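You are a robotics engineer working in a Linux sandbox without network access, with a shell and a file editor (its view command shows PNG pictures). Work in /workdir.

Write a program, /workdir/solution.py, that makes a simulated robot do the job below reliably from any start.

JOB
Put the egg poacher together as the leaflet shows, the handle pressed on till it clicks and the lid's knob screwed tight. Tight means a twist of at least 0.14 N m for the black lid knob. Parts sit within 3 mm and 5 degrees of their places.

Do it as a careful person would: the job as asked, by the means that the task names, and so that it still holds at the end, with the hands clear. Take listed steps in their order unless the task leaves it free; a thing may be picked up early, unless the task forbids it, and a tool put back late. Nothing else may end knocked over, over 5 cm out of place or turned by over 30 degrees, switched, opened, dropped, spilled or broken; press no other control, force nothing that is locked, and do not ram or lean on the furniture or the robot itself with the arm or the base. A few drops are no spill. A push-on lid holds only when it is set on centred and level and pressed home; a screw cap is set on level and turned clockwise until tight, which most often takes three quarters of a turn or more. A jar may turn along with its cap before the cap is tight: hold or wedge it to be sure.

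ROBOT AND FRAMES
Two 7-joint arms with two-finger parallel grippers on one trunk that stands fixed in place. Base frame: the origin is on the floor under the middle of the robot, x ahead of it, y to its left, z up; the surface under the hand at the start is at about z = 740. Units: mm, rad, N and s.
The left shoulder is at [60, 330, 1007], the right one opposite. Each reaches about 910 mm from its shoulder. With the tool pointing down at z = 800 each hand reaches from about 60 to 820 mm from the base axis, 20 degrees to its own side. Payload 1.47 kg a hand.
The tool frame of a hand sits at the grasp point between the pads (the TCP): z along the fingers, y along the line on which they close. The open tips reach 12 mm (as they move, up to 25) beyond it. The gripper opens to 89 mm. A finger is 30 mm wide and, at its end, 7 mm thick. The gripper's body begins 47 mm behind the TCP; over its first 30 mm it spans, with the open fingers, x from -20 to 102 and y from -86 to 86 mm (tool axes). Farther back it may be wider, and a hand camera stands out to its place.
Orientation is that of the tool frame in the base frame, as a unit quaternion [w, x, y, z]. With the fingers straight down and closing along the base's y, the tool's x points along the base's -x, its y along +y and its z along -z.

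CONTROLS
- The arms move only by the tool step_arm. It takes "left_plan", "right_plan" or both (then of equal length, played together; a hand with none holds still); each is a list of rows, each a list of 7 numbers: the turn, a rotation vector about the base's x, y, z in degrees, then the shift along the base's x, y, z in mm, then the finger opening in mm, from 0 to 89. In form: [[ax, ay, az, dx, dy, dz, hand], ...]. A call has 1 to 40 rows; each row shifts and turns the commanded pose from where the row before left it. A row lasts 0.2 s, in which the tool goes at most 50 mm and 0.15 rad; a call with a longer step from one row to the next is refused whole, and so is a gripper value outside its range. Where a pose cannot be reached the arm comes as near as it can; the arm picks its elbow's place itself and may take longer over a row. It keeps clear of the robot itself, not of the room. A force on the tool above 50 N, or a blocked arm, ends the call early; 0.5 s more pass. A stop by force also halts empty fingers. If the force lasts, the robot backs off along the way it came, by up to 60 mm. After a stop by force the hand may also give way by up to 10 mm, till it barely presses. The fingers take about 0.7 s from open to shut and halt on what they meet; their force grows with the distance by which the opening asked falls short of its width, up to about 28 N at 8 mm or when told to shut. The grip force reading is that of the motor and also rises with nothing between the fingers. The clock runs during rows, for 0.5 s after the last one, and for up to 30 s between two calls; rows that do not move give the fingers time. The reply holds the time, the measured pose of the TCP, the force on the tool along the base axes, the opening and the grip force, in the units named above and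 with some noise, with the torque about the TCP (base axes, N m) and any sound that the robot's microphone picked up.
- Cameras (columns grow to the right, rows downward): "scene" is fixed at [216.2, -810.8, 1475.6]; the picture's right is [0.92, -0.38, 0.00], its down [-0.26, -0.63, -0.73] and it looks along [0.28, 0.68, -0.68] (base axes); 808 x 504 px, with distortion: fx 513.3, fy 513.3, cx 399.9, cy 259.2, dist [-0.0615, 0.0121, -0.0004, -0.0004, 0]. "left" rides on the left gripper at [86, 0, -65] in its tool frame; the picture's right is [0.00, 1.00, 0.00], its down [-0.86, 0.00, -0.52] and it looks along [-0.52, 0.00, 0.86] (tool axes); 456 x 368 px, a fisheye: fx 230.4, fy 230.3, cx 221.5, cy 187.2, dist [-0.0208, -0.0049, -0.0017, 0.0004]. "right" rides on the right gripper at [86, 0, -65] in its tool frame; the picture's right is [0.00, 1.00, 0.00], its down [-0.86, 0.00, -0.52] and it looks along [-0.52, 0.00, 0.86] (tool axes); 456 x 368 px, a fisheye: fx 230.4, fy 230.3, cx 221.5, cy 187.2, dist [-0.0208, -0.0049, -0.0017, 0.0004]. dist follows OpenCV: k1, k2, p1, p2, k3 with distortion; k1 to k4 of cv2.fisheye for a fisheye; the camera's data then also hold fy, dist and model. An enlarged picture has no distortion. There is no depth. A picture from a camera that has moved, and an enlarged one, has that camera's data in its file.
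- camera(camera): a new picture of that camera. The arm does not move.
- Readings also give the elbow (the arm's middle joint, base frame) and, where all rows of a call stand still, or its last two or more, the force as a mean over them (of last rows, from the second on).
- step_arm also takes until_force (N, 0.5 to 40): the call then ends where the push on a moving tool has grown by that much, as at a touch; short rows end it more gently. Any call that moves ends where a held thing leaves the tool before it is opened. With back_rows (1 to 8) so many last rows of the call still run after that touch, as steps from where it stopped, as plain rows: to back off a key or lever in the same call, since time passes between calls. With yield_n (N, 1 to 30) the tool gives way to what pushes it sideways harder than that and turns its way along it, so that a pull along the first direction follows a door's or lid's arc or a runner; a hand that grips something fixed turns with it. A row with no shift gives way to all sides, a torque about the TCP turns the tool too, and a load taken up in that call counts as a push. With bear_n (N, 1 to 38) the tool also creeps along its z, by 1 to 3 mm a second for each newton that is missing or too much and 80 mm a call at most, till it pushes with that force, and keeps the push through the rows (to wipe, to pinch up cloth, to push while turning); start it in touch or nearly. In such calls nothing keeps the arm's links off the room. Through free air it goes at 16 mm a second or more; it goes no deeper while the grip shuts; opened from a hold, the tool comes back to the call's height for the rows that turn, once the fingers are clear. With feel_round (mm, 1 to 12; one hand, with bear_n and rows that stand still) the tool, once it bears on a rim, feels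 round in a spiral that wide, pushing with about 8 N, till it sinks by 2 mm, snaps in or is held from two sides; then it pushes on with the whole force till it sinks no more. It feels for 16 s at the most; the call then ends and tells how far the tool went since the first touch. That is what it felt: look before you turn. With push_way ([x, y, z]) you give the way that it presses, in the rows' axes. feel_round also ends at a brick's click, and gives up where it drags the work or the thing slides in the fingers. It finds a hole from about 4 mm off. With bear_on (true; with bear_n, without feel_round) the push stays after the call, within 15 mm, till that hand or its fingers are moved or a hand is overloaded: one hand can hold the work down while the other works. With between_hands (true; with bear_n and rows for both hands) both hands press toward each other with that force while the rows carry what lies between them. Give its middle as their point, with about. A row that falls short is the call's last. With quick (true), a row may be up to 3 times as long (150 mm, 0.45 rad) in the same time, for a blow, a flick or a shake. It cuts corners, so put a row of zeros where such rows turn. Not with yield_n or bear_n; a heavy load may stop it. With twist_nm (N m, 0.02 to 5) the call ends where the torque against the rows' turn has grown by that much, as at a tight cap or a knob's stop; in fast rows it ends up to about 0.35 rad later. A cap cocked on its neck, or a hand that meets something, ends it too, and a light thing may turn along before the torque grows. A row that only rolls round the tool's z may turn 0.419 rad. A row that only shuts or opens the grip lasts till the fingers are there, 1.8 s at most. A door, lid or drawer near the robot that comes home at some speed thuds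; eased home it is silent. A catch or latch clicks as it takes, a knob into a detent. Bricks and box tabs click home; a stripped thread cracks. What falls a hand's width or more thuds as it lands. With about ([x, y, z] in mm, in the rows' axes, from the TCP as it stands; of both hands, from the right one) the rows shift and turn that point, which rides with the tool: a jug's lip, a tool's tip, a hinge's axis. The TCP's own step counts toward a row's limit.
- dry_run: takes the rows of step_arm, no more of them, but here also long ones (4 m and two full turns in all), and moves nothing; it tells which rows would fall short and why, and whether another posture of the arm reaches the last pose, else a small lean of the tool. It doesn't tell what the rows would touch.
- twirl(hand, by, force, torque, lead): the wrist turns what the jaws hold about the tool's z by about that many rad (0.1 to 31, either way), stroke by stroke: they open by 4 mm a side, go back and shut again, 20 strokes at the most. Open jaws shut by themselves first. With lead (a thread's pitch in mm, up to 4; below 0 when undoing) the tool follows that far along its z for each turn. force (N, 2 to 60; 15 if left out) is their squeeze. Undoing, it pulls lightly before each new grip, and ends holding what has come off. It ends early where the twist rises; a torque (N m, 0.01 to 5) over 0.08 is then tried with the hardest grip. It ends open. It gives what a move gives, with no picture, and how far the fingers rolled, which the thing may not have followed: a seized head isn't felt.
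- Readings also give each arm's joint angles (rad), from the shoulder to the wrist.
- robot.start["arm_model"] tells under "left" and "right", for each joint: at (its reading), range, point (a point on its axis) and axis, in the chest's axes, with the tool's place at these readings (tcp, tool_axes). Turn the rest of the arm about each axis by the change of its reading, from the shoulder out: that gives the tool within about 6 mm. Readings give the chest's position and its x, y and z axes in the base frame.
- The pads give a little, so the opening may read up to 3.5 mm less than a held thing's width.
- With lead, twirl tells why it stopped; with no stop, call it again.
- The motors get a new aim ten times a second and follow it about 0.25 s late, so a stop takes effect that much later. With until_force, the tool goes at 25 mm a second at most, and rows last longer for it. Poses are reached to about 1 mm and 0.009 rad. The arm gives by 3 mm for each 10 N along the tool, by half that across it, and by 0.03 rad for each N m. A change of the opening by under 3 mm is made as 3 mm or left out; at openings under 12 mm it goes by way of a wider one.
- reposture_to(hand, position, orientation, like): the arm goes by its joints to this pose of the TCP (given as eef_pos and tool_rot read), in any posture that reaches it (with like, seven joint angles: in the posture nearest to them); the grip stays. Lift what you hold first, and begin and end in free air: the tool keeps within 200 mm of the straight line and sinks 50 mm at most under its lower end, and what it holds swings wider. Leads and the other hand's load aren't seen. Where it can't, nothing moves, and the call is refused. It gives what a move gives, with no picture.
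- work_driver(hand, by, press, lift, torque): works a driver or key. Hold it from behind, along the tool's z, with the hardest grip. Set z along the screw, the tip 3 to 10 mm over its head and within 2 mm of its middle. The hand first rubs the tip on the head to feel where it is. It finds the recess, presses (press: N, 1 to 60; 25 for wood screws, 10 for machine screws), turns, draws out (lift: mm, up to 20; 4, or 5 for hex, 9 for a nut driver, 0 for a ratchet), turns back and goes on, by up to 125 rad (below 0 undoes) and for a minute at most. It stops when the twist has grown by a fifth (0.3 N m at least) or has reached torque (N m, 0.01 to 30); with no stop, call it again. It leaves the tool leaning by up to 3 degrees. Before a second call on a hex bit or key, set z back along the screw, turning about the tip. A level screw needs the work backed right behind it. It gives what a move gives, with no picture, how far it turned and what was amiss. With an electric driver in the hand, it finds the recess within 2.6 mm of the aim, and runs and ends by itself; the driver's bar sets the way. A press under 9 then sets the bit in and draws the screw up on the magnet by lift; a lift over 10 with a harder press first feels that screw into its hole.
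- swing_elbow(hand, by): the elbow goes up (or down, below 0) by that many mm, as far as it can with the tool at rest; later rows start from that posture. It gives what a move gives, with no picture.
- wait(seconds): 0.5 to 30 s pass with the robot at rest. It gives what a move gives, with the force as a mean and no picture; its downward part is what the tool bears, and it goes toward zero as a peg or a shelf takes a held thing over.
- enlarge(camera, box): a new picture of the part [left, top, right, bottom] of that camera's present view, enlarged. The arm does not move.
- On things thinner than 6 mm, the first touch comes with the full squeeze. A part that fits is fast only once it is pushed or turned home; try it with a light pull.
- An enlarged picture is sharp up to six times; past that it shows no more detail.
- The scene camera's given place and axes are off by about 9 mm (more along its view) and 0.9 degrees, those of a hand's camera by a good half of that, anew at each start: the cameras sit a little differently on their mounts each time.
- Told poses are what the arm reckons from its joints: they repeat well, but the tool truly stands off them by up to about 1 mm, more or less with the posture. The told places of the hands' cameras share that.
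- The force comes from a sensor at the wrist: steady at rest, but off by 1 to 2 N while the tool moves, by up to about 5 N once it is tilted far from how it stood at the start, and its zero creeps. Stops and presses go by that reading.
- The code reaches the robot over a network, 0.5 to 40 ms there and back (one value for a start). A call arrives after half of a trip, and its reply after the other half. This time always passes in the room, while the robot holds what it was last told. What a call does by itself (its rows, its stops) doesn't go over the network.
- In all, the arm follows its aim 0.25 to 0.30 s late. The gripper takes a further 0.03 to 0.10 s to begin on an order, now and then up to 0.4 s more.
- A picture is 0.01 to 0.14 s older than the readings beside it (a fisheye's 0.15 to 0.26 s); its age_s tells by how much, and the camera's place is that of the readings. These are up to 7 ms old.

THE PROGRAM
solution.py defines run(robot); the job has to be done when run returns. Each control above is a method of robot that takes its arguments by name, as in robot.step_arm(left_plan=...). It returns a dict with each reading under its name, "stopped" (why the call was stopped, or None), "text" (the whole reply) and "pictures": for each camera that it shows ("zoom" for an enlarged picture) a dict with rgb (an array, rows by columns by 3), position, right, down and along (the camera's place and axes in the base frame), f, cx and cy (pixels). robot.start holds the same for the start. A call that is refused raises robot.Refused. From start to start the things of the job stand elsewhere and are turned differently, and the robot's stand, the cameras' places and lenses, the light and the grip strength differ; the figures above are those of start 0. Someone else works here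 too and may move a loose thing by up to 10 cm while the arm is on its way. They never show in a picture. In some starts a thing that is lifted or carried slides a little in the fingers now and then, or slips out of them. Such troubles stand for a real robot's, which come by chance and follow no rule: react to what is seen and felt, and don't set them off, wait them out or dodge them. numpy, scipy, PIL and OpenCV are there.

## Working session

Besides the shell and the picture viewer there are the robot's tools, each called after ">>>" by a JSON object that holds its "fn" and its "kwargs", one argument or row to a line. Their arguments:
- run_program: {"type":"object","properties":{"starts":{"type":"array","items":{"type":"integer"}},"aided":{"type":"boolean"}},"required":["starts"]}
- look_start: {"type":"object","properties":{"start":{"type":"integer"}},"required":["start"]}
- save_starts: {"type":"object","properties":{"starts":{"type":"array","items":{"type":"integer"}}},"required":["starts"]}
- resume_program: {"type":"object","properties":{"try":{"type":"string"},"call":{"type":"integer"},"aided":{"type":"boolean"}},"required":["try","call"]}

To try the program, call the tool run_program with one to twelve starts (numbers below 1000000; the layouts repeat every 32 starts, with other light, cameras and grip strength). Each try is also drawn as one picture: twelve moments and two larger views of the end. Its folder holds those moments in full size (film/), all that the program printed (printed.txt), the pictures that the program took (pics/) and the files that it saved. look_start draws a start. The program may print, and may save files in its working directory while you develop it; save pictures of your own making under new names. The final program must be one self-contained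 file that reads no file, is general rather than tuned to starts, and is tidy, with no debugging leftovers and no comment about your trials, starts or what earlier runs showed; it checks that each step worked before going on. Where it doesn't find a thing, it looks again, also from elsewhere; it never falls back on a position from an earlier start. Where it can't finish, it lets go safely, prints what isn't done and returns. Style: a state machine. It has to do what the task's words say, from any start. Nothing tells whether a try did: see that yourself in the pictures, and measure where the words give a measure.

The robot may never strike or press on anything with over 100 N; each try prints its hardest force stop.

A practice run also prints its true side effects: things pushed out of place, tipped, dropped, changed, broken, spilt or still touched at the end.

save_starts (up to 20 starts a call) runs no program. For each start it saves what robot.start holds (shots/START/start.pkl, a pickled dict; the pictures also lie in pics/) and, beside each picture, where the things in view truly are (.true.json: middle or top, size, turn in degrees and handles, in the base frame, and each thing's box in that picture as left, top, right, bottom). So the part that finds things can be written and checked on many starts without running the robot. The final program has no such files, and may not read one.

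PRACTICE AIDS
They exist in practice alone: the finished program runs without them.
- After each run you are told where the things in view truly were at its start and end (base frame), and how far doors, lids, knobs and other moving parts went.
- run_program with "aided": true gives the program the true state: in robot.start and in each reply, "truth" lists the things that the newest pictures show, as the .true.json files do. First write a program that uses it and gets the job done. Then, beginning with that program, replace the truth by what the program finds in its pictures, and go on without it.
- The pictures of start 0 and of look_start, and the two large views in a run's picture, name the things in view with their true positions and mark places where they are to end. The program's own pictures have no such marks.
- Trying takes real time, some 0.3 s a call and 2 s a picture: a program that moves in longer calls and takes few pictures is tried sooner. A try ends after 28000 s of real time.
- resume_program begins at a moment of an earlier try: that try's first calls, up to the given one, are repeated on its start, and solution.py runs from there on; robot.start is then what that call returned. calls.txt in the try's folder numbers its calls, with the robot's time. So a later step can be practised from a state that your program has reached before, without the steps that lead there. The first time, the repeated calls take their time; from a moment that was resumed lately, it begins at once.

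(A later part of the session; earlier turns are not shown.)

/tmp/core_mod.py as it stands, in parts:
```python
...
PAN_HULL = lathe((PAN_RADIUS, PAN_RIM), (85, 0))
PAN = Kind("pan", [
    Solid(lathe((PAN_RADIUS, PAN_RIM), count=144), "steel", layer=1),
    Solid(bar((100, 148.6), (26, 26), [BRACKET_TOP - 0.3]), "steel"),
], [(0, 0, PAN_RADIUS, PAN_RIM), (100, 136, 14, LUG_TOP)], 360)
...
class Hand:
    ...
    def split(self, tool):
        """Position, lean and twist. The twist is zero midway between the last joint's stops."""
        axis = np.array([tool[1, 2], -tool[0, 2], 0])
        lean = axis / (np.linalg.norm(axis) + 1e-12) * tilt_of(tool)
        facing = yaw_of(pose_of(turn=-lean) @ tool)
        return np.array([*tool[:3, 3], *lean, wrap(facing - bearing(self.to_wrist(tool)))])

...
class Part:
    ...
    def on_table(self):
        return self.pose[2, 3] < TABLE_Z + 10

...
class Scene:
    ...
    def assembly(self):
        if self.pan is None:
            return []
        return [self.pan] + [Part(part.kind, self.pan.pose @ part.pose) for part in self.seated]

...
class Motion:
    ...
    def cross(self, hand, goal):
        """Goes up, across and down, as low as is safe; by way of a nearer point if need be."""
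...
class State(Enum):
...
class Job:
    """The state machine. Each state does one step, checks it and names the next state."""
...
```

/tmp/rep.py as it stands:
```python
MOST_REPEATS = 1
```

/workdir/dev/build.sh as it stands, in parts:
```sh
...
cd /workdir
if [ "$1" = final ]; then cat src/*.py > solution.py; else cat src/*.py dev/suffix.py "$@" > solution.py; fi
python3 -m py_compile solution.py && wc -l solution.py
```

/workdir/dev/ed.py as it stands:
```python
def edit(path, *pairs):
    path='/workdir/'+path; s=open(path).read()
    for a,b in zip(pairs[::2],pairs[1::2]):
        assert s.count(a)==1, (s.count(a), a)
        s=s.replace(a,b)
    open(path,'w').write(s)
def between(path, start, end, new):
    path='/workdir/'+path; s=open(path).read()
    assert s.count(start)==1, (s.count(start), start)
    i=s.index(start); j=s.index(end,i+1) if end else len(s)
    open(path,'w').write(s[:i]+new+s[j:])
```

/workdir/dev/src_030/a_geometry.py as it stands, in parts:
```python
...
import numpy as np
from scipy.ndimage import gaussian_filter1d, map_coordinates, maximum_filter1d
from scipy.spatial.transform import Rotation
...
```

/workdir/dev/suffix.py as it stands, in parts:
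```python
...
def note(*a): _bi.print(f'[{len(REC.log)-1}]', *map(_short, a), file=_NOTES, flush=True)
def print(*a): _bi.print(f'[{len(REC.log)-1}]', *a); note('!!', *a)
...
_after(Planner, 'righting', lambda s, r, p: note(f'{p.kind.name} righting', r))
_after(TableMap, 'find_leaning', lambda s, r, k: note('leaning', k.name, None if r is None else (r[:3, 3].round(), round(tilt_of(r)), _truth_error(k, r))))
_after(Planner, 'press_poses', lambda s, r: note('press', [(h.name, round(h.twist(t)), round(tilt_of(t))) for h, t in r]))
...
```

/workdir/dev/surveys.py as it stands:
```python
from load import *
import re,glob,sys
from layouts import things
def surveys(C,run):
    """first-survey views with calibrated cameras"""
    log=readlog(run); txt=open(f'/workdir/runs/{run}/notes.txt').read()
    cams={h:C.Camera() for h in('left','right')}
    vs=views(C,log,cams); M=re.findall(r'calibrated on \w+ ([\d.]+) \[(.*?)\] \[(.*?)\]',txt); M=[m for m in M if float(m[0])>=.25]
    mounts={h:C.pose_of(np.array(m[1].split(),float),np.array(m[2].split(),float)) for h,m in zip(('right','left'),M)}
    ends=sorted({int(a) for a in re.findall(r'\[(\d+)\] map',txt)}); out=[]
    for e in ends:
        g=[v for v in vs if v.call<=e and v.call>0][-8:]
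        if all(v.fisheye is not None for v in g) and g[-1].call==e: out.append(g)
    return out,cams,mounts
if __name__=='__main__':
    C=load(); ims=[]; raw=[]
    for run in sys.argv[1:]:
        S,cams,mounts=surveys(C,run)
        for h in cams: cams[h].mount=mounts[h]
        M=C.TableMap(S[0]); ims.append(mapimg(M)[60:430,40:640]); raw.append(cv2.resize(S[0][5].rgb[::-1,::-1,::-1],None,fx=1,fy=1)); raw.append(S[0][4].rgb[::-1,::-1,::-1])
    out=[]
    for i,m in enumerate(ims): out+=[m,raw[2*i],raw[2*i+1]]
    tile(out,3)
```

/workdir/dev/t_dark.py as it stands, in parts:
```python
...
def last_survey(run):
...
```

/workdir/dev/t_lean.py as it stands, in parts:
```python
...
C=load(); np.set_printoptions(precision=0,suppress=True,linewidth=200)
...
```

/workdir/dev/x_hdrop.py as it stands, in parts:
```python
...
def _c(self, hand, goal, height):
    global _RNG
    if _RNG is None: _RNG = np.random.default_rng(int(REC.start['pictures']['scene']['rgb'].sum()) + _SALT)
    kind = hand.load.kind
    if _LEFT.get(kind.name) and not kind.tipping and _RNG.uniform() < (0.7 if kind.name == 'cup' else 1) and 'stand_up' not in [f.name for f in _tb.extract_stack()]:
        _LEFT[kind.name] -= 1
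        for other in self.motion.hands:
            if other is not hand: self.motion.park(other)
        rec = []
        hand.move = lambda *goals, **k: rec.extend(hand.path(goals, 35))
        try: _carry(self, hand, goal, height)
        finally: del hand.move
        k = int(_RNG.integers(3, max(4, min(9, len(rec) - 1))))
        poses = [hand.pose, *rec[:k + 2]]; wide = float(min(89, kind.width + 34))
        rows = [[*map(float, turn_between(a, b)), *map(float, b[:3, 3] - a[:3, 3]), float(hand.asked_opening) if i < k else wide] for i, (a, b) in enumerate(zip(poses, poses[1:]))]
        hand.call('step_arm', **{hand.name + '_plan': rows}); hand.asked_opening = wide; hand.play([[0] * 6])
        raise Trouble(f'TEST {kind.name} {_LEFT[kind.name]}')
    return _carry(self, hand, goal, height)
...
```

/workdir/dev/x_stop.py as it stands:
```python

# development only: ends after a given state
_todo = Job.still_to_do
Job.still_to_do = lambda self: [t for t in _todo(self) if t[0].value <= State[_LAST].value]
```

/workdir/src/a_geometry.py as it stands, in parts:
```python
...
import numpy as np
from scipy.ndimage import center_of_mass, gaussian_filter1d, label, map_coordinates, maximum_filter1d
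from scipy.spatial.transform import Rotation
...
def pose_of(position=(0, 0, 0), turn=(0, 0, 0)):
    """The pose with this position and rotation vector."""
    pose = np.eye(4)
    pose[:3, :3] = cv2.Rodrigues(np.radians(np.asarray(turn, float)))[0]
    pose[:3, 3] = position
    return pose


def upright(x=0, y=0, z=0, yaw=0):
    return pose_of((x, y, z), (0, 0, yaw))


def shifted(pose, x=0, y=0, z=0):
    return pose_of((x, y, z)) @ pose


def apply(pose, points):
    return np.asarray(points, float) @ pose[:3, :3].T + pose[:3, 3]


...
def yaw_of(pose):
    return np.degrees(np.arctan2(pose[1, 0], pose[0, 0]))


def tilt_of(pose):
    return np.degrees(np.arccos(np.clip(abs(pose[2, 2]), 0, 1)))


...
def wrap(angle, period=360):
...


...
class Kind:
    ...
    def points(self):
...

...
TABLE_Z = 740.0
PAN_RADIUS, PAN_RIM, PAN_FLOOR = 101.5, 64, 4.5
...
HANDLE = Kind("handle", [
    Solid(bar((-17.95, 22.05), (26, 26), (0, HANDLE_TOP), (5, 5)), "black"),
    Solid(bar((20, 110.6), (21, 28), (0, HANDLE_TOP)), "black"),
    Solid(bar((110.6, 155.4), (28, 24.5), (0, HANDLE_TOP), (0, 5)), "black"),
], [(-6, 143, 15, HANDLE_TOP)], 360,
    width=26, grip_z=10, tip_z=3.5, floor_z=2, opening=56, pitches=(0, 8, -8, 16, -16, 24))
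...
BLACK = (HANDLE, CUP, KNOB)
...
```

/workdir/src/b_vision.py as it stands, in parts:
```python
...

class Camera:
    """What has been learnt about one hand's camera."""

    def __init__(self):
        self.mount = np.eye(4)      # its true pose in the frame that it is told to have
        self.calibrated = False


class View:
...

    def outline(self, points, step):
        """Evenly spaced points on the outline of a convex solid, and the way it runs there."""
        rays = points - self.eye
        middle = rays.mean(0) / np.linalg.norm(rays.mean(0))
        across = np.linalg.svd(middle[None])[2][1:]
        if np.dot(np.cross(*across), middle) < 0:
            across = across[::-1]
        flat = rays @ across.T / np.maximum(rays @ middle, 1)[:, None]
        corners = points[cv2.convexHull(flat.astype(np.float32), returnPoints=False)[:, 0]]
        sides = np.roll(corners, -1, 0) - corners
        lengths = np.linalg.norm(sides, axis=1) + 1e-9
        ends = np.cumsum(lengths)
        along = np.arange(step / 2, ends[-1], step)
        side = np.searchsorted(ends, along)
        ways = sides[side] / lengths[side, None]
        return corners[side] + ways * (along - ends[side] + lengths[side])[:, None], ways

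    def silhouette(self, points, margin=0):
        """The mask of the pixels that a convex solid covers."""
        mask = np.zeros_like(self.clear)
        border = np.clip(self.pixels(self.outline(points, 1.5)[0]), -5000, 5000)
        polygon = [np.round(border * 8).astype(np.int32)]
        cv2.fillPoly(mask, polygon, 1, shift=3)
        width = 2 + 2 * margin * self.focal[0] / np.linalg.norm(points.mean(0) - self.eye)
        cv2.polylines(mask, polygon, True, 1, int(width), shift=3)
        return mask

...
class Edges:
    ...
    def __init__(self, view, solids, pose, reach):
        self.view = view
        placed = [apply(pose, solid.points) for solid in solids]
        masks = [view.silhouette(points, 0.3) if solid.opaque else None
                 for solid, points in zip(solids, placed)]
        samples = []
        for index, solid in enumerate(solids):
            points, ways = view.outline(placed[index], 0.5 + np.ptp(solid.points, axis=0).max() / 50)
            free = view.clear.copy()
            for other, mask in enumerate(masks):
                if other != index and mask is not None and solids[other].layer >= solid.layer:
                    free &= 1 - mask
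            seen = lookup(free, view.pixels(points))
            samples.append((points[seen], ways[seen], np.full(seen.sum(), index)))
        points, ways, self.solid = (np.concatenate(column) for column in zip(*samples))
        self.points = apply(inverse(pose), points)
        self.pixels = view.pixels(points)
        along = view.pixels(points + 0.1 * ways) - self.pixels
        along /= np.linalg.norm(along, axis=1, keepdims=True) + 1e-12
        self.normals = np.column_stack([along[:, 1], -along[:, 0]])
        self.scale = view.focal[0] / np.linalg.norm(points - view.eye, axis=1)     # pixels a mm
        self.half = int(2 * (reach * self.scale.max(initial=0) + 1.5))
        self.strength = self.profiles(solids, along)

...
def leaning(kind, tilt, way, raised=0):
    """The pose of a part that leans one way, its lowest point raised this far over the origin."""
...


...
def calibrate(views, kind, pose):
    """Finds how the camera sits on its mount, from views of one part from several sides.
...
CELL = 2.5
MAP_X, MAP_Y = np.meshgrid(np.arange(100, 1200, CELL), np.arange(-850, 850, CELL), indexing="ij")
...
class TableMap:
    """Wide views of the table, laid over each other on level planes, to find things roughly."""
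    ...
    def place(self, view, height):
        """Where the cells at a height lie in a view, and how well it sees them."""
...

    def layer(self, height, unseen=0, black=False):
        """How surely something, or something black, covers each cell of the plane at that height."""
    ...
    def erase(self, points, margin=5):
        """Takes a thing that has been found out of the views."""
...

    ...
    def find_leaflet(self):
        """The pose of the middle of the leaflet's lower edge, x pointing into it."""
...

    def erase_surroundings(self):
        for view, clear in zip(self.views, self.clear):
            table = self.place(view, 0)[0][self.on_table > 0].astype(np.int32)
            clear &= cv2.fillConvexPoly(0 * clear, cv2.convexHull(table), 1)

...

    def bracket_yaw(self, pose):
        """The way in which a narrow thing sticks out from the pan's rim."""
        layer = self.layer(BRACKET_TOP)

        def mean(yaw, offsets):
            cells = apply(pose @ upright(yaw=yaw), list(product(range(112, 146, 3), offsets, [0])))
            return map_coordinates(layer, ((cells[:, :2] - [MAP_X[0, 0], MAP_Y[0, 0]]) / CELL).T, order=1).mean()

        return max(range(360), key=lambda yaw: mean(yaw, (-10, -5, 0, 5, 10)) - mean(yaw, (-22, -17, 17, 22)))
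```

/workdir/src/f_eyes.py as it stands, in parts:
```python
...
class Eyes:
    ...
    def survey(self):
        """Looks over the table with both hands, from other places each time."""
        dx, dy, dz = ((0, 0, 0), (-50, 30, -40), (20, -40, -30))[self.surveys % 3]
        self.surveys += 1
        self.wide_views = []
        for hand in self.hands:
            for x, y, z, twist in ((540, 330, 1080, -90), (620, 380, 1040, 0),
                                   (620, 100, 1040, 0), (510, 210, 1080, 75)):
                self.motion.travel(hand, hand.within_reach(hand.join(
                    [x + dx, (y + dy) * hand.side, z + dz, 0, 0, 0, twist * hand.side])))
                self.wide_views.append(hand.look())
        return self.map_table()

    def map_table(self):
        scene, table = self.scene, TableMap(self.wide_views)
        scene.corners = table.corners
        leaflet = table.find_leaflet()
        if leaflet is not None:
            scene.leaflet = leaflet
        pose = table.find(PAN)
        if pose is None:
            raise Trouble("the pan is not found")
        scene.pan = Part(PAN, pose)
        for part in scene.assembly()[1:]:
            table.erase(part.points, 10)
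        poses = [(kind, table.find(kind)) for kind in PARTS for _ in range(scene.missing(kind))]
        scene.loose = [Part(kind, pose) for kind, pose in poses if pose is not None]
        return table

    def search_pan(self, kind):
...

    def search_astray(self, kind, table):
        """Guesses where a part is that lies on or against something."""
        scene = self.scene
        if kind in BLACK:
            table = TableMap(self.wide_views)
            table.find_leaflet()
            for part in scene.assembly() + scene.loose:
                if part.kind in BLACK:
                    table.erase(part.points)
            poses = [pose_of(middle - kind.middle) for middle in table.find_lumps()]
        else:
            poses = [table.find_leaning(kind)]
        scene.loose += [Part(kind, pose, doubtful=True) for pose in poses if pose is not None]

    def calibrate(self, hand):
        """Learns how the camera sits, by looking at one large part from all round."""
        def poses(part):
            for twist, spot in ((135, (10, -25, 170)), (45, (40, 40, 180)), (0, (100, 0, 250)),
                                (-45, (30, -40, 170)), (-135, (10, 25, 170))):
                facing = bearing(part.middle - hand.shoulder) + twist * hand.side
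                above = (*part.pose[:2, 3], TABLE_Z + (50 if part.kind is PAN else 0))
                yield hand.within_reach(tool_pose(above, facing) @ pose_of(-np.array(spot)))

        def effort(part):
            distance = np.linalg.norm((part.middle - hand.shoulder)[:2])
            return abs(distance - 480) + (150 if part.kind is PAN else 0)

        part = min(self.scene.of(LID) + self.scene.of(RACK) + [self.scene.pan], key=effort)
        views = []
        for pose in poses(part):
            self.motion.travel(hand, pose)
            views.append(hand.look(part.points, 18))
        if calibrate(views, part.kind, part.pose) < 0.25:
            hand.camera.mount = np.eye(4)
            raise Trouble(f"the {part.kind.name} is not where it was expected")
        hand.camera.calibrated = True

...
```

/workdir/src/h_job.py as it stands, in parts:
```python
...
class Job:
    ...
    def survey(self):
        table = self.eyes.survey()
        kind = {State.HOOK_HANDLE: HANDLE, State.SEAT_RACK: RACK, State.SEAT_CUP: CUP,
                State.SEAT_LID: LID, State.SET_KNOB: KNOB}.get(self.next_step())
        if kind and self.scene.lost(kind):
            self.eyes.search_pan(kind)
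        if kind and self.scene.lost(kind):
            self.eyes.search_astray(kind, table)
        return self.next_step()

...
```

View /tmp/m.png

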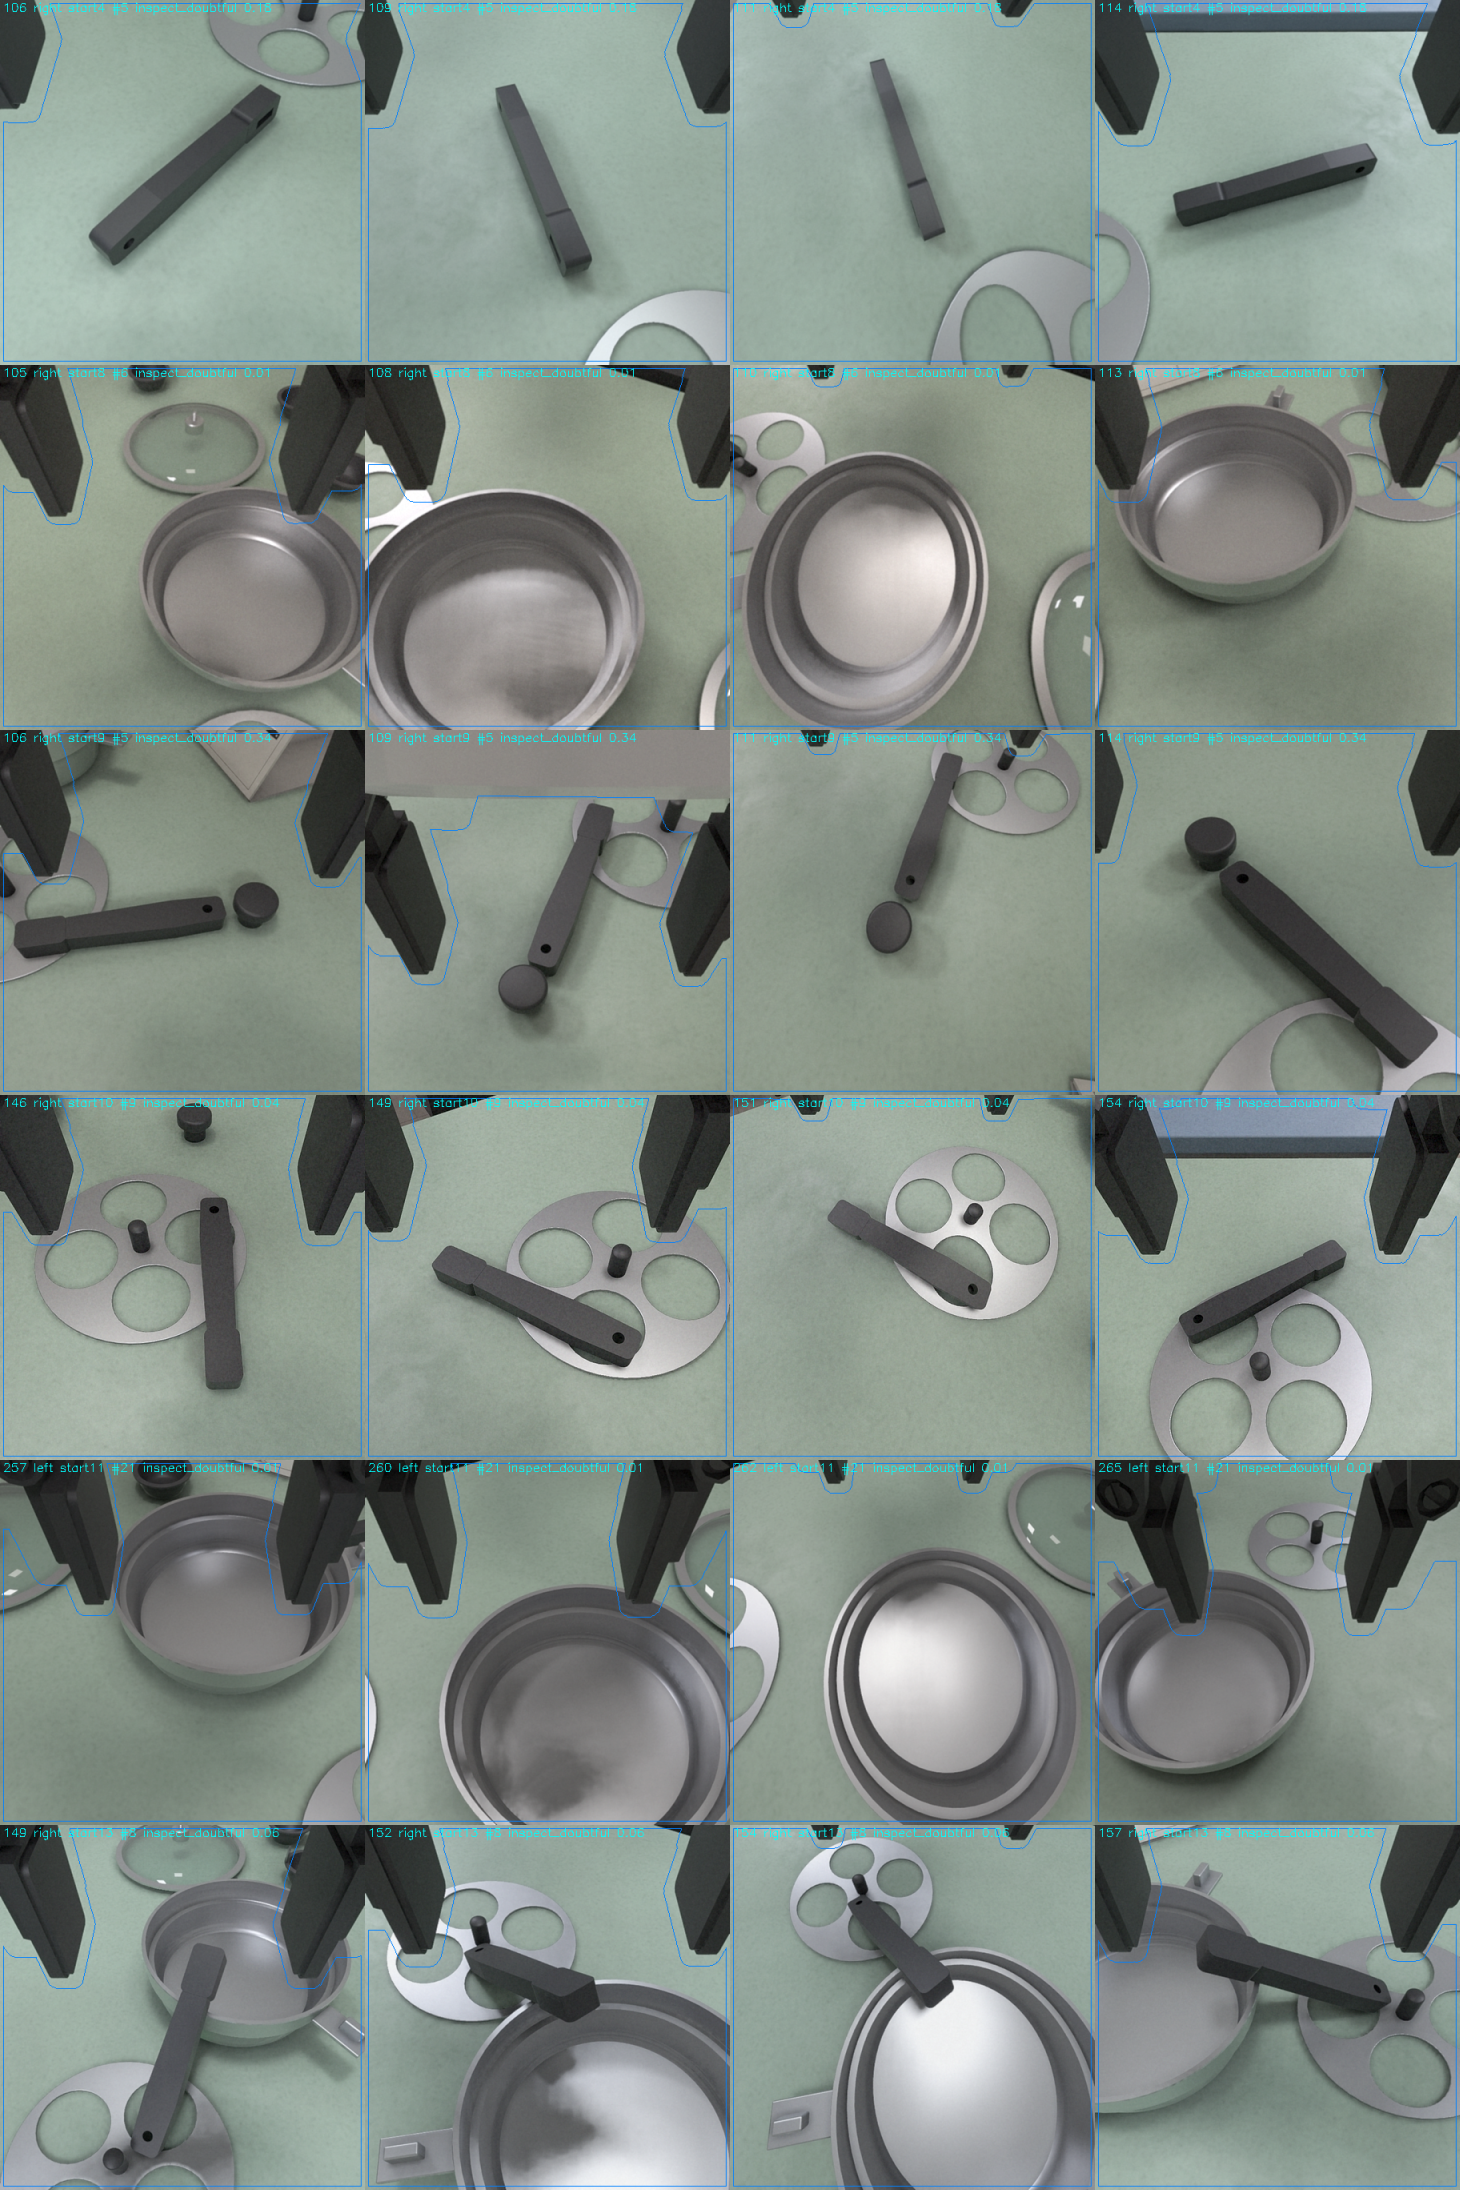

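```bash
cd /workdir/dev && cat > tmp_e.py <<'EOF'
from ed import *
edit('src/a_geometry.py',
 'from scipy.ndimage import center_of_mass, gaussian_filter1d, label, map_coordinates, maximum_filter1d',
 'from scipy.ndimage import gaussian_filter1d, map_coordinates, maximum_filter1d')
between('src/b_vision.py','    def outline(self, points, step):','    def silhouette(','')
edit('src/b_vision.py',
'''class Camera:''','''def outline(points, eye, step):
    """Evenly spaced points on the outline of a convex solid, and the way it runs there."""
    rays = points - eye
    middle = rays.mean(0) / np.linalg.norm(rays.mean(0))
    across = np.linalg.svd(middle[None])[2][1:]
    if np.dot(np.cross(*across), middle) < 0:
        across = across[::-1]
    flat = rays @ across.T / np.maximum(rays @ middle, 1)[:, None]
    corners = points[cv2.convexHull(flat.astype(np.float32), returnPoints=False)[:, 0]]
    sides = np.roll(corners, -1, 0) - corners
    lengths = np.linalg.norm(sides, axis=1) + 1e-9
    ends = np.cumsum(lengths)
    along = np.arange(step / 2, ends[-1], step)
    side = np.searchsorted(ends, along)
    ways = sides[side] / lengths[side, None]
    return corners[side] + ways * (along - ends[side] + lengths[side])[:, None], ways


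class Camera:''',
'self.outline(points, 1.5)[0]','outline(points, self.eye, 1.5)[0]',
'view.outline(placed[index], 0.5','outline(placed[index], view.eye, 0.5')
between('src/b_vision.py','    def erase_surroundings(self):','    def bracket_yaw(','''    def find_astray(self, kind):
        """The pose of a part that lies askew or on top of something, found by its outline, or None."""
        for view, clear in zip(self.views, self.clear):
            table = self.place(view, 0)[0][self.on_table > 0].astype(np.int32)
            clear &= cv2.fillConvexPoly(0 * clear, cv2.convexHull(table), 1)
        layers = [self.layer(height, black=kind in BLACK)[::2, ::2] for height in range(0, 220, 10)]

        def cover(points):
            cells = np.round(points / (2 * CELL, 2 * CELL, 10)).astype(int)
            return sum(np.roll(layers[z], (-x, -y), (0, 1)) for x, y, z in cells) / len(cells)

        best = 0.15, None
        for tilt, way, raised in product(range(1, 41, 6), range(0, 360, 6 if kind is HANDLE else 20),
                                         (0, 20, 40, PAN_RIM)):
            pose = leaning(kind, tilt, way, raised)
            rim, ways = outline(apply(pose, kind.points), np.array([0, 0, 1e4]), np.ptp(kind.points) / 10)
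            outward = np.cross([0, 0, 1], ways)
            score = (cover(rim - 4 * outward) - cover(rim + 8 * outward)) * self.on_table[::2, ::2]
            cell = np.unravel_index(score.argmax(), score.shape)
            if score[cell] > best[0]:
                best = score[cell], shifted(pose, MAP_X[::2, ::2][cell], MAP_Y[::2, ::2][cell], TABLE_Z)
        self.score = best[0]
        return best[1]

''')
between('src/f_eyes.py','    def search_astray(','    def calibrate(self, hand):','''    def search_astray(self, kind):
        """Guesses where a part is that lies on or against something."""
        scene, table = self.scene, TableMap(self.wide_views)
        table.find_leaflet()
        for part in scene.assembly() + scene.loose:
            if part.kind in BLACK or kind not in BLACK:
                table.erase(part.points)
        pose = table.find_astray(kind)
        if pose is not None:
            scene.loose.append(Part(kind, pose, doubtful=True))

''')
edit('src/h_job.py','self.eyes.search_astray(kind, table)','self.eyes.search_astray(kind)','table = self.eyes.survey()','self.eyes.survey()')
edit('src/f_eyes.py','        return self.map_table()','        self.map_table()','        return table\n','')
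edit('dev/suffix.py',"'find_leaning'","'find_astray'","note('leaning', k.name,","note('astray', k.name, round(s.score, 2),")
EOF
python3 tmp_e.py; cat > t_astray.py <<'EOF'
from t_blob import *
KN={'poaching pan':C.PAN,'glass':C.LID,'rack':C.RACK,'handle':C.HANDLE,'poaching cup':C.CUP,'knob':C.KNOB}
def kind_of(t): return next(k for n,k in KN.items() if n in t['name'])
def tpose(t):
    k=kind_of(t); c=[{'pan':23.4,'handle':68.7}.get(k.name,0),0,{'pan':32,'handle':9,'rack':16,'cup':21.6,'lid':26.7,'knob':14}[k.name]]
    return C.upright(*t['centre'],t['yaw'])@C.pose_of(-np.array(c))
if __name__=='__main__':
  for spec in sys.argv[1:]:
    run,name=spec.split(':'); want=getattr(C,name)
    V,T=last_survey(run); M=C.TableMap(V); M.find_leaflet(); T=[t for t in T if 'leaflet' not in t['name']]
    lost=[t for t in T if kind_of(t) is want and (want is not C.CUP or t['tilt']>3)]
    for t in T:
        k=kind_of(t)
        if (k in C.BLACK or want not in C.BLACK) and not any(t is l for l in lost): M.erase(C.apply(tpose(t),k.points))
    t0=time.time(); pose=M.find_astray(want)
    if pose is None: print(spec,'none'); continue
    c=C.apply(pose,want.middle); t=min(lost or T,key=lambda t:np.linalg.norm(t['centre']-c))
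    print(spec,f'{time.time()-t0:.0f}s score {M.score:.2f} err',c-t['centre'],'tilt',round(C.tilt_of(pose)),t['tilt'],'yaw',round(C.wrap(C.yaw_of(pose)-t['yaw'])) if want is C.HANDLE else '',flush=True)
EOF
(python3 t_astray.py 032_start{0,2,9,12,14}:CUP 031_start{0,10}:HANDLE 026_start{0,1}:HANDLE > /tmp/a.txt & python3 t_astray.py 026_start9:HANDLE 034_start{4,8,9,10,11,13}:HANDLE 034_start6:KNOB 032_start14:KNOB > /tmp/b.txt; wait); cat /tmp/a.txt /tmp/b.txt; cat t_lean.py
```

```text
032_start0:CUP 5s score 0.71 err [-4. -9. -7.] tilt 19 30 yaw 
032_start2:CUP 5s score 0.79 err [ 0. -0. -7.] tilt 1 5 yaw 
032_start9:CUP 5s score 0.67 err [ 3.  4. -5.] tilt 1 19 yaw 
032_start12:CUP 5s score 0.70 err [-1. -6.  0.] tilt 25 18 yaw 
032_start14:CUP 5s score 0.73 err [ 0.  3. -6.] tilt 25 26 yaw 
031_start0:HANDLE 8s score 0.70 err [ 1.  1. -1.] tilt 1 2 yaw 1
031_start10:HANDLE 8s score 0.67 err [-8. -2. -1.] tilt 1 0 yaw 1
026_start0:HANDLE 8s score 0.67 err [ 3. -2.  3.] tilt 25 30 yaw -3
026_start1:HANDLE 8s score 0.58 err [-1.  3.  4.] tilt 25 90 yaw 4
026_start9:HANDLE 8s score 0.75 err [-1.  4.  4.] tilt 25 22 yaw -3
034_start4:HANDLE 7s score 0.56 err [-7.  3. -3.] tilt 1 90 yaw 0
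034_start8:HANDLE 7s score 0.53 err [-6.  5. -4.] tilt 1 91 yaw 0
034_start9:HANDLE 8s score 0.80 err [-0.  5. -0.] tilt 1 2 yaw 1
034_start10:HANDLE 8s score 0.65 err [-3.  6. -1.] tilt 1 0 yaw 178
034_start11:HANDLE 8s score 0.52 err [-8.  2. -3.] tilt 1 90 yaw 175
034_start13:HANDLE 8s score 0.57 err [-1. -7.  6.] tilt 37 31 yaw -3
034_start6:KNOB 5s score 0.60 err [ 0. -2.  1.] tilt 19 68 yaw 
032_start14:KNOB 5s score 0.62 err [-2. -1.  0.] tilt 13 70 yaw 
from surveys import *
import time
C=load(); np.set_printoptions(precision=0,suppress=True,linewidth=200)
cases=[('025_start7','lid'),('024_start0','lid'),('024_start5','rack'),('024_start6','rack'),('024_start0','rack'),('024_start1','rack'),('024_start3','rack'),('024_start7','rack')]
for run,kn in cases:
    S,cams,mounts=surveys(C,run)
    for h in cams: cams[h].mount=mounts[h]; cams[h].calibrated=True
    txt=open(f'/workdir/runs/{run}/notes.txt').read()
    at=int(re.search(r'\[(\d+)\] !! \w+: TEST DROP '+kn,txt)[1])
    g=next(s for s in S if s[0].call>at)
    kind={'lid':C.LID,'rack':C.RACK}[kn]
    sc=C.Scene(); sc.seated=[C.Part(C.HANDLE,C.SEATS[C.HANDLE][0])]
    if kn=='lid': sc.seated+=[C.Part(C.RACK,C.SEATS[C.RACK][0])]+[C.Part(C.CUP,s) for s in C.SEATS[C.CUP]]
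    E=C.Eyes(sc,[],None); E.wide_views=g; t=time.time(); M=E.map_table(); p=M.find_leaning(kind)
    T=[t for v in g for t in v.truth if (kn=='rack' and 'rack' in t['name']) or (kn=='lid' and 'lid' in t['name'] and 'knob' not in t['name'])][0]
    print(run,kn,[q.kind.name for q in sc.loose if q.kind is kind],'true',np.array(T['centre']),T['tilt'],'found',None if p is None else (C.apply(p,[0,0,16 if kn=='rack' else 26.7]),round(C.tilt_of(p))),round(time.time()-t,1))
```

```bash
cd /workdir/dev && sed -i 's/M=E.map_table(); p=M.find_leaning(kind)/E.map_table(); was=[q.kind.name for q in sc.loose if q.kind is kind]; sc.loose=[q for q in sc.loose if q.kind is not kind]; E.search_astray(kind); p=sc.loose[-1].pose if sc.loose[-1].kind is kind else None/; s/\[q.kind.name for q in sc.loose if q.kind is kind\],.true./was,"true"/; s/^cases=\[/cases=[("032_start5","rack"),/; s/TEST DROP /TEST (?:DROP )?/' t_lean.py && python3 t_lean.py
```

```text
032_start5 rack [] true [587. -83. 822.] 2 found (array([585., -80., 820.]), 1) 8.9
025_start7 lid [] true [571.  11. 811.] 31 found (array([572.,   6., 799.]), 25) 7.5
024_start0 lid [] true [550.  99. 803.] 24 found (array([553., 101., 799.]), 25) 7.8
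024_start5 rack [] true [585. -95. 822.] 1 found (array([590., -30., 756.]), 1) 8.6
024_start6 rack [] true [546. -71. 820.] 0 found (array([545., -70., 820.]), 1) 8.3
024_start0 rack [] true [ 574. -191.  793.] 24 found (array([ 574., -192.,  793.]), 25) 8.4
024_start1 rack [] true [ 551. -215.  788.] 21 found (array([ 549., -215.,  784.]), 19) 8.0
024_start3 rack [] true [ 495. -193.  793.] 24 found (array([ 492., -191.,  793.]), 25) 8.3
024_start7 rack [] true [ 498. -255.  788.] 20 found (array([ 497., -255.,  784.]), 19) 8.4
```

```bash
cd /workdir/dev && cat > tmp_e.py <<'EOF'
from ed import *
edit('src/f_eyes.py','''                table.erase(part.points)
        pose = table.find_astray(kind)''','''                table.erase(apply(part.pose, PAN_HULL) if part.kind is PAN else part.points)
        pose = table.find_astray(kind)''')
EOF
python3 tmp_e.py; python3 t_lean.py | grep -E "024_start5|032"; cd ..; cat > /tmp/mode.py <<'EOF'
_SALT = 6; _LEFT = {'cup': 5}; _LAST = 'SEAT_CUP'
EOF
cat > dev/x_skip.py <<'EOF'

# development only: leaves the handle out
_todo2 = Job.still_to_do
Job.still_to_do = lambda self: [t for t in _todo2(self) if t[0] not in (State.HOOK_HANDLE, State.PRESS_HANDLE)]
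Job.in_the_way = lambda self: []
EOF
sed -i 's/k = int(_RNG.integers(3, max(4, min(9, len(rec) - 1))))/k = int(_RNG.integers(3, max(4, min(globals().get("_FAR", 9), len(rec) - 1))))/' dev/x_hdrop.py; echo "_FAR = 30" >> /tmp/mode.py
dev/build.sh /tmp/mode.py dev/x_hdrop.py dev/x_skip.py dev/x_stop.py /tmp/rep.py
```

```text
032_start5 rack [] true [587. -83. 822.] 2 found (array([585., -80., 820.]), 1) 8.3
024_start5 rack [] true [585. -95. 822.] 1 found (array([585., -95., 820.]), 1) 8.1
2123 solution.py
```

>>> {"fn": "run_program", "kwargs": {
  "starts": [0,2,5,7,9,12,14,15],
  "aided": true
}}

```text
start 0: the program ran to its end; ended at 551 s after 306 calls; force stops 0; side effects: none; picture: runs/035_start0/film.png
truly, at the start (base frame, mm): steel poaching pan middle [614.0, -53.0, 772.0], turned -51.0 degrees; cup rack middle [564.0, -221.0, 756.0], turned -50.0 degrees; black poaching cup middle [714.0, 110.0, 761.0], turned -56.0 degrees; black poaching cup middle [718.0, 261.0, 761.0], turned 68.0 degrees; black poaching cup middle [643.0, 393.0, 761.0], turned 9.0 degrees; black poaching cup middle [462.0, 410.0, 761.0], turned -142.0 degrees; glass poacher lid middle [510.0, 212.0, 766.0], turned -93.0 degrees; black lid knob middle [640.0, -413.0, 754.0], turned 78.0 degrees; clip-on pan handle middle [517.0, -510.0, 749.0], turned 148.0 degrees
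truly, at the end (base frame, mm): steel poaching pan middle [614.0, -53.0, 772.0], turned -51.0 degrees; cup rack middle [600.0, -34.0, 797.0], turned -50.0 degrees; black poaching cup middle [714.0, 110.0, 761.0], turned -56.0 degrees; black poaching cup middle [718.0, 261.0, 761.0], turned 68.0 degrees; black poaching cup middle [643.0, 393.0, 761.0], turned 9.0 degrees; black poaching cup middle [543.0, -28.0, 792.0], turned -180.0 degrees; glass poacher lid middle [510.0, 212.0, 766.0], turned -93.0 degrees; black lid knob middle [640.0, -413.0, 754.0], turned 78.0 degrees; clip-on pan handle middle [517.0, -510.0, 749.0], turned 148.0 degrees
[97] SEAT_CUP: TEST cup 4
[202] SEAT_CUP: TEST cup 3
[254] STAND_UP: the cup is not where it was expected
[304] STAND_UP: the cup is not where it was expected
[306] Not done: 4 of the cups are not in
[306] end; cpu 62

start 2: the program ran to its end; ended at 484 s after 275 calls; force stops 0; side effects: none; picture: runs/035_start2/film.png
truly, at the start (base frame, mm): steel poaching pan middle [596.0, -97.0, 772.0], turned -48.0 degrees; cup rack middle [511.0, -346.0, 756.0], turned -81.0 degrees; black poaching cup middle [739.0, 131.0, 761.0], turned -132.0 degrees; black poaching cup middle [712.0, 277.0, 761.0], turned 46.0 degrees; black poaching cup middle [573.0, 448.0, 761.0], turned -60.0 degrees; black poaching cup middle [473.0, 329.0, 761.0], turned 79.0 degrees; glass poacher lid middle [565.0, 155.0, 766.0], turned -90.0 degrees; black lid knob middle [726.0, -357.0, 754.0], turned 40.0 degrees; clip-on pan handle middle [753.0, -486.0, 749.0], turned 53.0 degrees
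truly, at the end (base frame, mm): steel poaching pan middle [596.0, -97.0, 772.0], turned -48.0 degrees; cup rack middle [579.0, -79.0, 797.0], turned -48.0 degrees; black poaching cup middle [739.0, 131.0, 761.0], turned -132.0 degrees; black poaching cup middle [634.0, -41.0, 807.0], turned -12.0 degrees; black poaching cup middle [527.0, -77.0, 781.0], turned 178.0 degrees; black poaching cup middle [582.0, -25.0, 781.0], turned 87.0 degrees; glass poacher lid middle [565.0, 155.0, 766.0], turned -90.0 degrees; black lid knob middle [726.0, -357.0, 754.0], turned 40.0 degrees; clip-on pan handle middle [753.0, -486.0, 749.0], turned 53.0 degrees
[95] SEAT_CUP: TEST cup 4
[189] SEAT_CUP: TEST cup 3
[231] STAND_UP: the cup is not where it was expected
[273] STAND_UP: the cup is not where it was expected
[275] Not done: 2 of the cups are not in
[275] end; cpu 46

start 5: the program ran to its end; ended at 661 s after 383 calls; force stops 0; side effects: none; picture: runs/035_start5/film.png
truly, at the start (base frame, mm): steel poaching pan middle [605.0, -49.0, 772.0], turned -50.0 degrees; cup rack middle [578.0, -283.0, 756.0], turned -90.0 degrees; black poaching cup middle [733.0, 182.0, 761.0], turned 159.0 degrees; black poaching cup middle [735.0, 308.0, 761.0], turned 96.0 degrees; black poaching cup middle [762.0, 453.0, 761.0], turned 56.0 degrees; black poaching cup middle [324.0, 277.0, 761.0], turned -22.0 degrees; glass poacher lid middle [559.0, 224.0, 766.0], turned -86.0 degrees; black lid knob middle [733.0, -322.0, 754.0], turned -176.0 degrees; clip-on pan handle middle [491.0, -538.0, 749.0], turned -53.0 degrees
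truly, at the end (base frame, mm): steel poaching pan middle [600.0, -48.0, 772.0], turned -50.0 degrees; cup rack middle [586.0, -30.0, 797.0], turned -49.0 degrees; black poaching cup middle [589.0, 23.0, 781.0], turned 86.0 degrees; black poaching cup middle [636.0, 4.0, 807.0], turned -148.0 degrees; black poaching cup middle [762.0, 453.0, 761.0], turned 56.0 degrees; black poaching cup middle [533.0, -28.0, 781.0], turned 177.0 degrees; glass poacher lid middle [559.0, 224.0, 766.0], turned -86.0 degrees; black lid knob middle [733.0, -322.0, 754.0], turned -176.0 degrees; clip-on pan handle middle [491.0, -538.0, 749.0], turned -53.0 degrees
[98] SEAT_CUP: TEST cup 4
[143] CHECK_SEAT: the fingers did not get down on the cup's flange
[287] SEAT_CUP: TEST cup 3
[335] STAND_UP: the cup is not where it was expected
[381] STAND_UP: the cup is not where it was expected
[383] Not done: 2 of the cups are not in
[383] end; cpu 55

start 7: the program ran to its end; ended at 534 s after 302 calls; force stops 0; side effects: none; picture: runs/035_start7/film.png
truly, at the start (base frame, mm): steel poaching pan middle [596.0, -97.0, 772.0], turned -48.0 degrees; cup rack middle [475.0, -300.0, 756.0], turned -55.0 degrees; black poaching cup middle [711.0, 5.0, 761.0], turned -13.0 degrees; black poaching cup middle [797.0, 220.0, 761.0], turned 27.0 degrees; black poaching cup middle [695.0, 395.0, 761.0], turned -81.0 degrees; black poaching cup middle [487.0, 411.0, 761.0], turned -58.0 degrees; glass poacher lid middle [539.0, 181.0, 766.0], turned -103.0 degrees; black lid knob middle [769.0, -382.0, 754.0], turned 40.0 degrees; clip-on pan handle middle [678.0, -477.0, 749.0], turned -72.0 degrees
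truly, at the end (base frame, mm): steel poaching pan middle [589.0, -38.0, 772.0], turned -50.0 degrees; cup rack middle [573.0, -20.0, 797.0], turned -49.0 degrees; black poaching cup middle [711.0, 5.0, 761.0], turned -13.0 degrees; black poaching cup middle [797.0, 220.0, 761.0], turned 27.0 degrees; black poaching cup middle [695.0, 395.0, 761.0], turned -81.0 degrees; black poaching cup middle [524.0, 29.0, 813.0], turned -158.0 degrees; glass poacher lid middle [539.0, 181.0, 766.0], turned -103.0 degrees; black lid knob middle [769.0, -382.0, 754.0], turned 40.0 degrees; clip-on pan handle middle [678.0, -477.0, 749.0], turned -72.0 degrees
[74] SEAT_RACK: the pan is not where it was expected
[155] SEAT_CUP: TEST cup 4
[198] SEAT_CUP: TEST cup 3
[249] STAND_UP: the cup is not where it was expected
[299] STAND_UP: the cup is not where it was expected
[302] Not done: 4 of the cups are not in
[302] end; cpu 51

start 9: the program ran to its end; ended at 555 s after 324 calls; force stops 0; side effects: none; picture: runs/035_start9/film.png
truly, at the start (base frame, mm): steel poaching pan middle [661.0, -107.0, 772.0], turned -51.0 degrees; cup rack middle [562.0, -305.0, 756.0], turned -87.0 degrees; black poaching cup middle [765.0, 84.0, 761.0], turned -55.0 degrees; black poaching cup middle [854.0, 218.0, 761.0], turned 95.0 degrees; black poaching cup middle [737.0, 413.0, 761.0], turned -49.0 degrees; black poaching cup middle [539.0, 389.0, 761.0], turned 41.0 degrees; glass poacher lid middle [598.0, 181.0, 766.0], turned -81.0 degrees; black lid knob middle [739.0, -441.0, 754.0], turned 81.0 degrees; clip-on pan handle middle [561.0, -514.0, 749.0], turned -13.0 degrees
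truly, at the end (base frame, mm): steel poaching pan middle [661.0, -107.0, 772.0], turned -51.0 degrees; cup rack middle [646.0, -89.0, 797.0], turned -51.0 degrees; black poaching cup middle [765.0, 84.0, 761.0], turned -55.0 degrees; black poaching cup middle [854.0, 218.0, 761.0], turned 95.0 degrees; black poaching cup middle [737.0, 413.0, 761.0], turned -49.0 degrees; black poaching cup middle [591.0, -81.0, 792.0], turned 168.0 degrees; glass poacher lid middle [598.0, 181.0, 766.0], turned -81.0 degrees; black lid knob middle [739.0, -441.0, 754.0], turned 81.0 degrees; clip-on pan handle middle [561.0, -514.0, 749.0], turned -13.0 degrees
[96] SEAT_CUP: TEST cup 4
[136] SEAT_CUP: TEST cup 3
[179] SEAT_CUP: TEST cup 2
[225] SEAT_CUP: TEST cup 1
[273] STAND_UP: the cup is not where it was expected
[322] STAND_UP: the cup is not where it was expected
[324] Not done: 4 of the cups are not in
[324] end; cpu 54

start 12: the program ran to its end; ended at 459 s after 260 calls; force stops 0; side effects: none; picture: runs/035_start12/film.png
truly, at the start (base frame, mm): steel poaching pan middle [600.0, 29.0, 772.0], turned 180.0 degrees; cup rack middle [453.0, -224.0, 756.0], turned 63.0 degrees; black poaching cup middle [801.0, 267.0, 761.0], turned 60.0 degrees; black poaching cup middle [877.0, 414.0, 761.0], turned 116.0 degrees; black poaching cup middle [720.0, 444.0, 761.0], turned 10.0 degrees; black poaching cup middle [551.0, 454.0, 761.0], turned 125.0 degrees; glass poacher lid middle [597.0, 258.0, 766.0], turned -93.0 degrees; black lid knob middle [750.0, -264.0, 754.0], turned -1.0 degrees; clip-on pan handle middle [676.0, -443.0, 749.0], turned 26.0 degrees
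truly, at the end (base frame, mm): steel poaching pan middle [600.0, 29.0, 772.0], turned 180.0 degrees; cup rack middle [623.0, 28.0, 797.0], turned 90.0 degrees; black poaching cup middle [801.0, 267.0, 761.0], turned 60.0 degrees; black poaching cup middle [877.0, 414.0, 761.0], turned 116.0 degrees; black poaching cup middle [621.0, 101.0, 814.0], turned -87.0 degrees; black poaching cup middle [662.0, 68.0, 781.0], turned 45.0 degrees; glass poacher lid middle [597.0, 258.0, 766.0], turned -93.0 degrees; black lid knob middle [750.0, -264.0, 754.0], turned -1.0 degrees; clip-on pan handle middle [676.0, -443.0, 749.0], turned 26.0 degrees
[97] SEAT_CUP: TEST cup 4
[165] SEAT_CUP: TEST cup 3
[211] STAND_UP: the cup is not where it was expected
[258] STAND_UP: the cup is not where it was expected
[260] Not done: 3 of the cups are not in
[260] end; cpu 45

start 14: the program ran to its end; ended at 369 s after 220 calls; force stops 0; side effects: none; picture: runs/035_start14/film.png
truly, at the start (base frame, mm): steel poaching pan middle [596.0, 53.0, 772.0], turned -48.0 degrees; cup rack middle [573.0, -141.0, 756.0], turned -43.0 degrees; black poaching cup middle [682.0, 145.0, 761.0], turned -12.0 degrees; black poaching cup middle [739.0, 434.0, 761.0], turned 28.0 degrees; black poaching cup middle [643.0, 556.0, 761.0], turned 55.0 degrees; black poaching cup middle [527.0, 563.0, 761.0], turned 153.0 degrees; glass poacher lid middle [535.0, 310.0, 766.0], turned -92.0 degrees; black lid knob middle [763.0, -164.0, 754.0], turned -73.0 degrees; clip-on pan handle middle [700.0, -409.0, 749.0], turned -70.0 degrees
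truly, at the end (base frame, mm): steel poaching pan middle [596.0, 53.0, 772.0], turned -48.0 degrees; cup rack middle [579.0, 70.0, 797.0], turned -48.0 degrees; black poaching cup middle [682.0, 145.0, 761.0], turned -12.0 degrees; black poaching cup middle [739.0, 434.0, 761.0], turned 28.0 degrees; black poaching cup middle [643.0, 556.0, 761.0], turned 55.0 degrees; black poaching cup middle [567.0, 435.0, 764.0], turned 178.0 degrees; glass poacher lid middle [535.0, 310.0, 766.0], turned -92.0 degrees; black lid knob middle [763.0, -164.0, 754.0], turned -73.0 degrees; clip-on pan handle middle [700.0, -409.0, 749.0], turned -70.0 degrees
[96] SEAT_CUP: TEST cup 4
[137] SEAT_CUP: TEST cup 3
[171] SEAT_CUP: the cup is not where it was expected
[184] STAND_UP: the cup is not where it was expected
[219] SEAT_CUP: the cup is not where it was expected
[220] Not done: 4 of the cups are not in
[220] end; cpu 27

start 15: the program ran to its end; ended at 752 s after 443 calls; force stops 0; side effects: none; picture: runs/035_start15/film.png
truly, at the start (base frame, mm): steel poaching pan middle [595.0, -2.0, 772.0], turned -47.0 degrees; cup rack middle [477.0, -190.0, 756.0], turned -74.0 degrees; black poaching cup middle [736.0, 116.0, 761.0], turned -11.0 degrees; black poaching cup middle [840.0, 312.0, 761.0], turned -81.0 degrees; black poaching cup middle [680.0, 419.0, 761.0], turned -179.0 degrees; black poaching cup middle [373.0, 455.0, 761.0], turned -62.0 degrees; glass poacher lid middle [565.0, 255.0, 766.0], turned -90.0 degrees; black lid knob middle [609.0, -419.0, 754.0], turned -102.0 degrees; clip-on pan handle middle [815.0, -304.0, 749.0], turned 28.0 degrees
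truly, at the end (base frame, mm): steel poaching pan middle [595.0, -2.0, 772.0], turned -47.0 degrees; cup rack middle [579.0, 14.0, 797.0], turned -47.0 degrees; black poaching cup middle [578.0, -39.0, 781.0], turned -93.0 degrees; black poaching cup middle [579.0, 68.0, 781.0], turned 88.0 degrees; black poaching cup middle [526.0, 16.0, 781.0], turned 179.0 degrees; black poaching cup middle [633.0, 13.0, 781.0], turned -1.0 degrees; glass poacher lid middle [565.0, 255.0, 766.0], turned -90.0 degrees; black lid knob middle [609.0, -419.0, 754.0], turned -102.0 degrees; clip-on pan handle middle [815.0, -304.0, 749.0], turned 28.0 degrees
[96] SEAT_CUP: stopped in row 4 (left hand): the held thing left the tool; the commanded pose is now the measured one
[142] SEAT_CUP: TEST cup 3
[180] SEAT_CUP: TEST cup 2
[227] SEAT_CUP: TEST cup 1
[274] SEAT_CUP: TEST cup 0
[443] The egg poacher is put together.
[443] end; cpu 38
```

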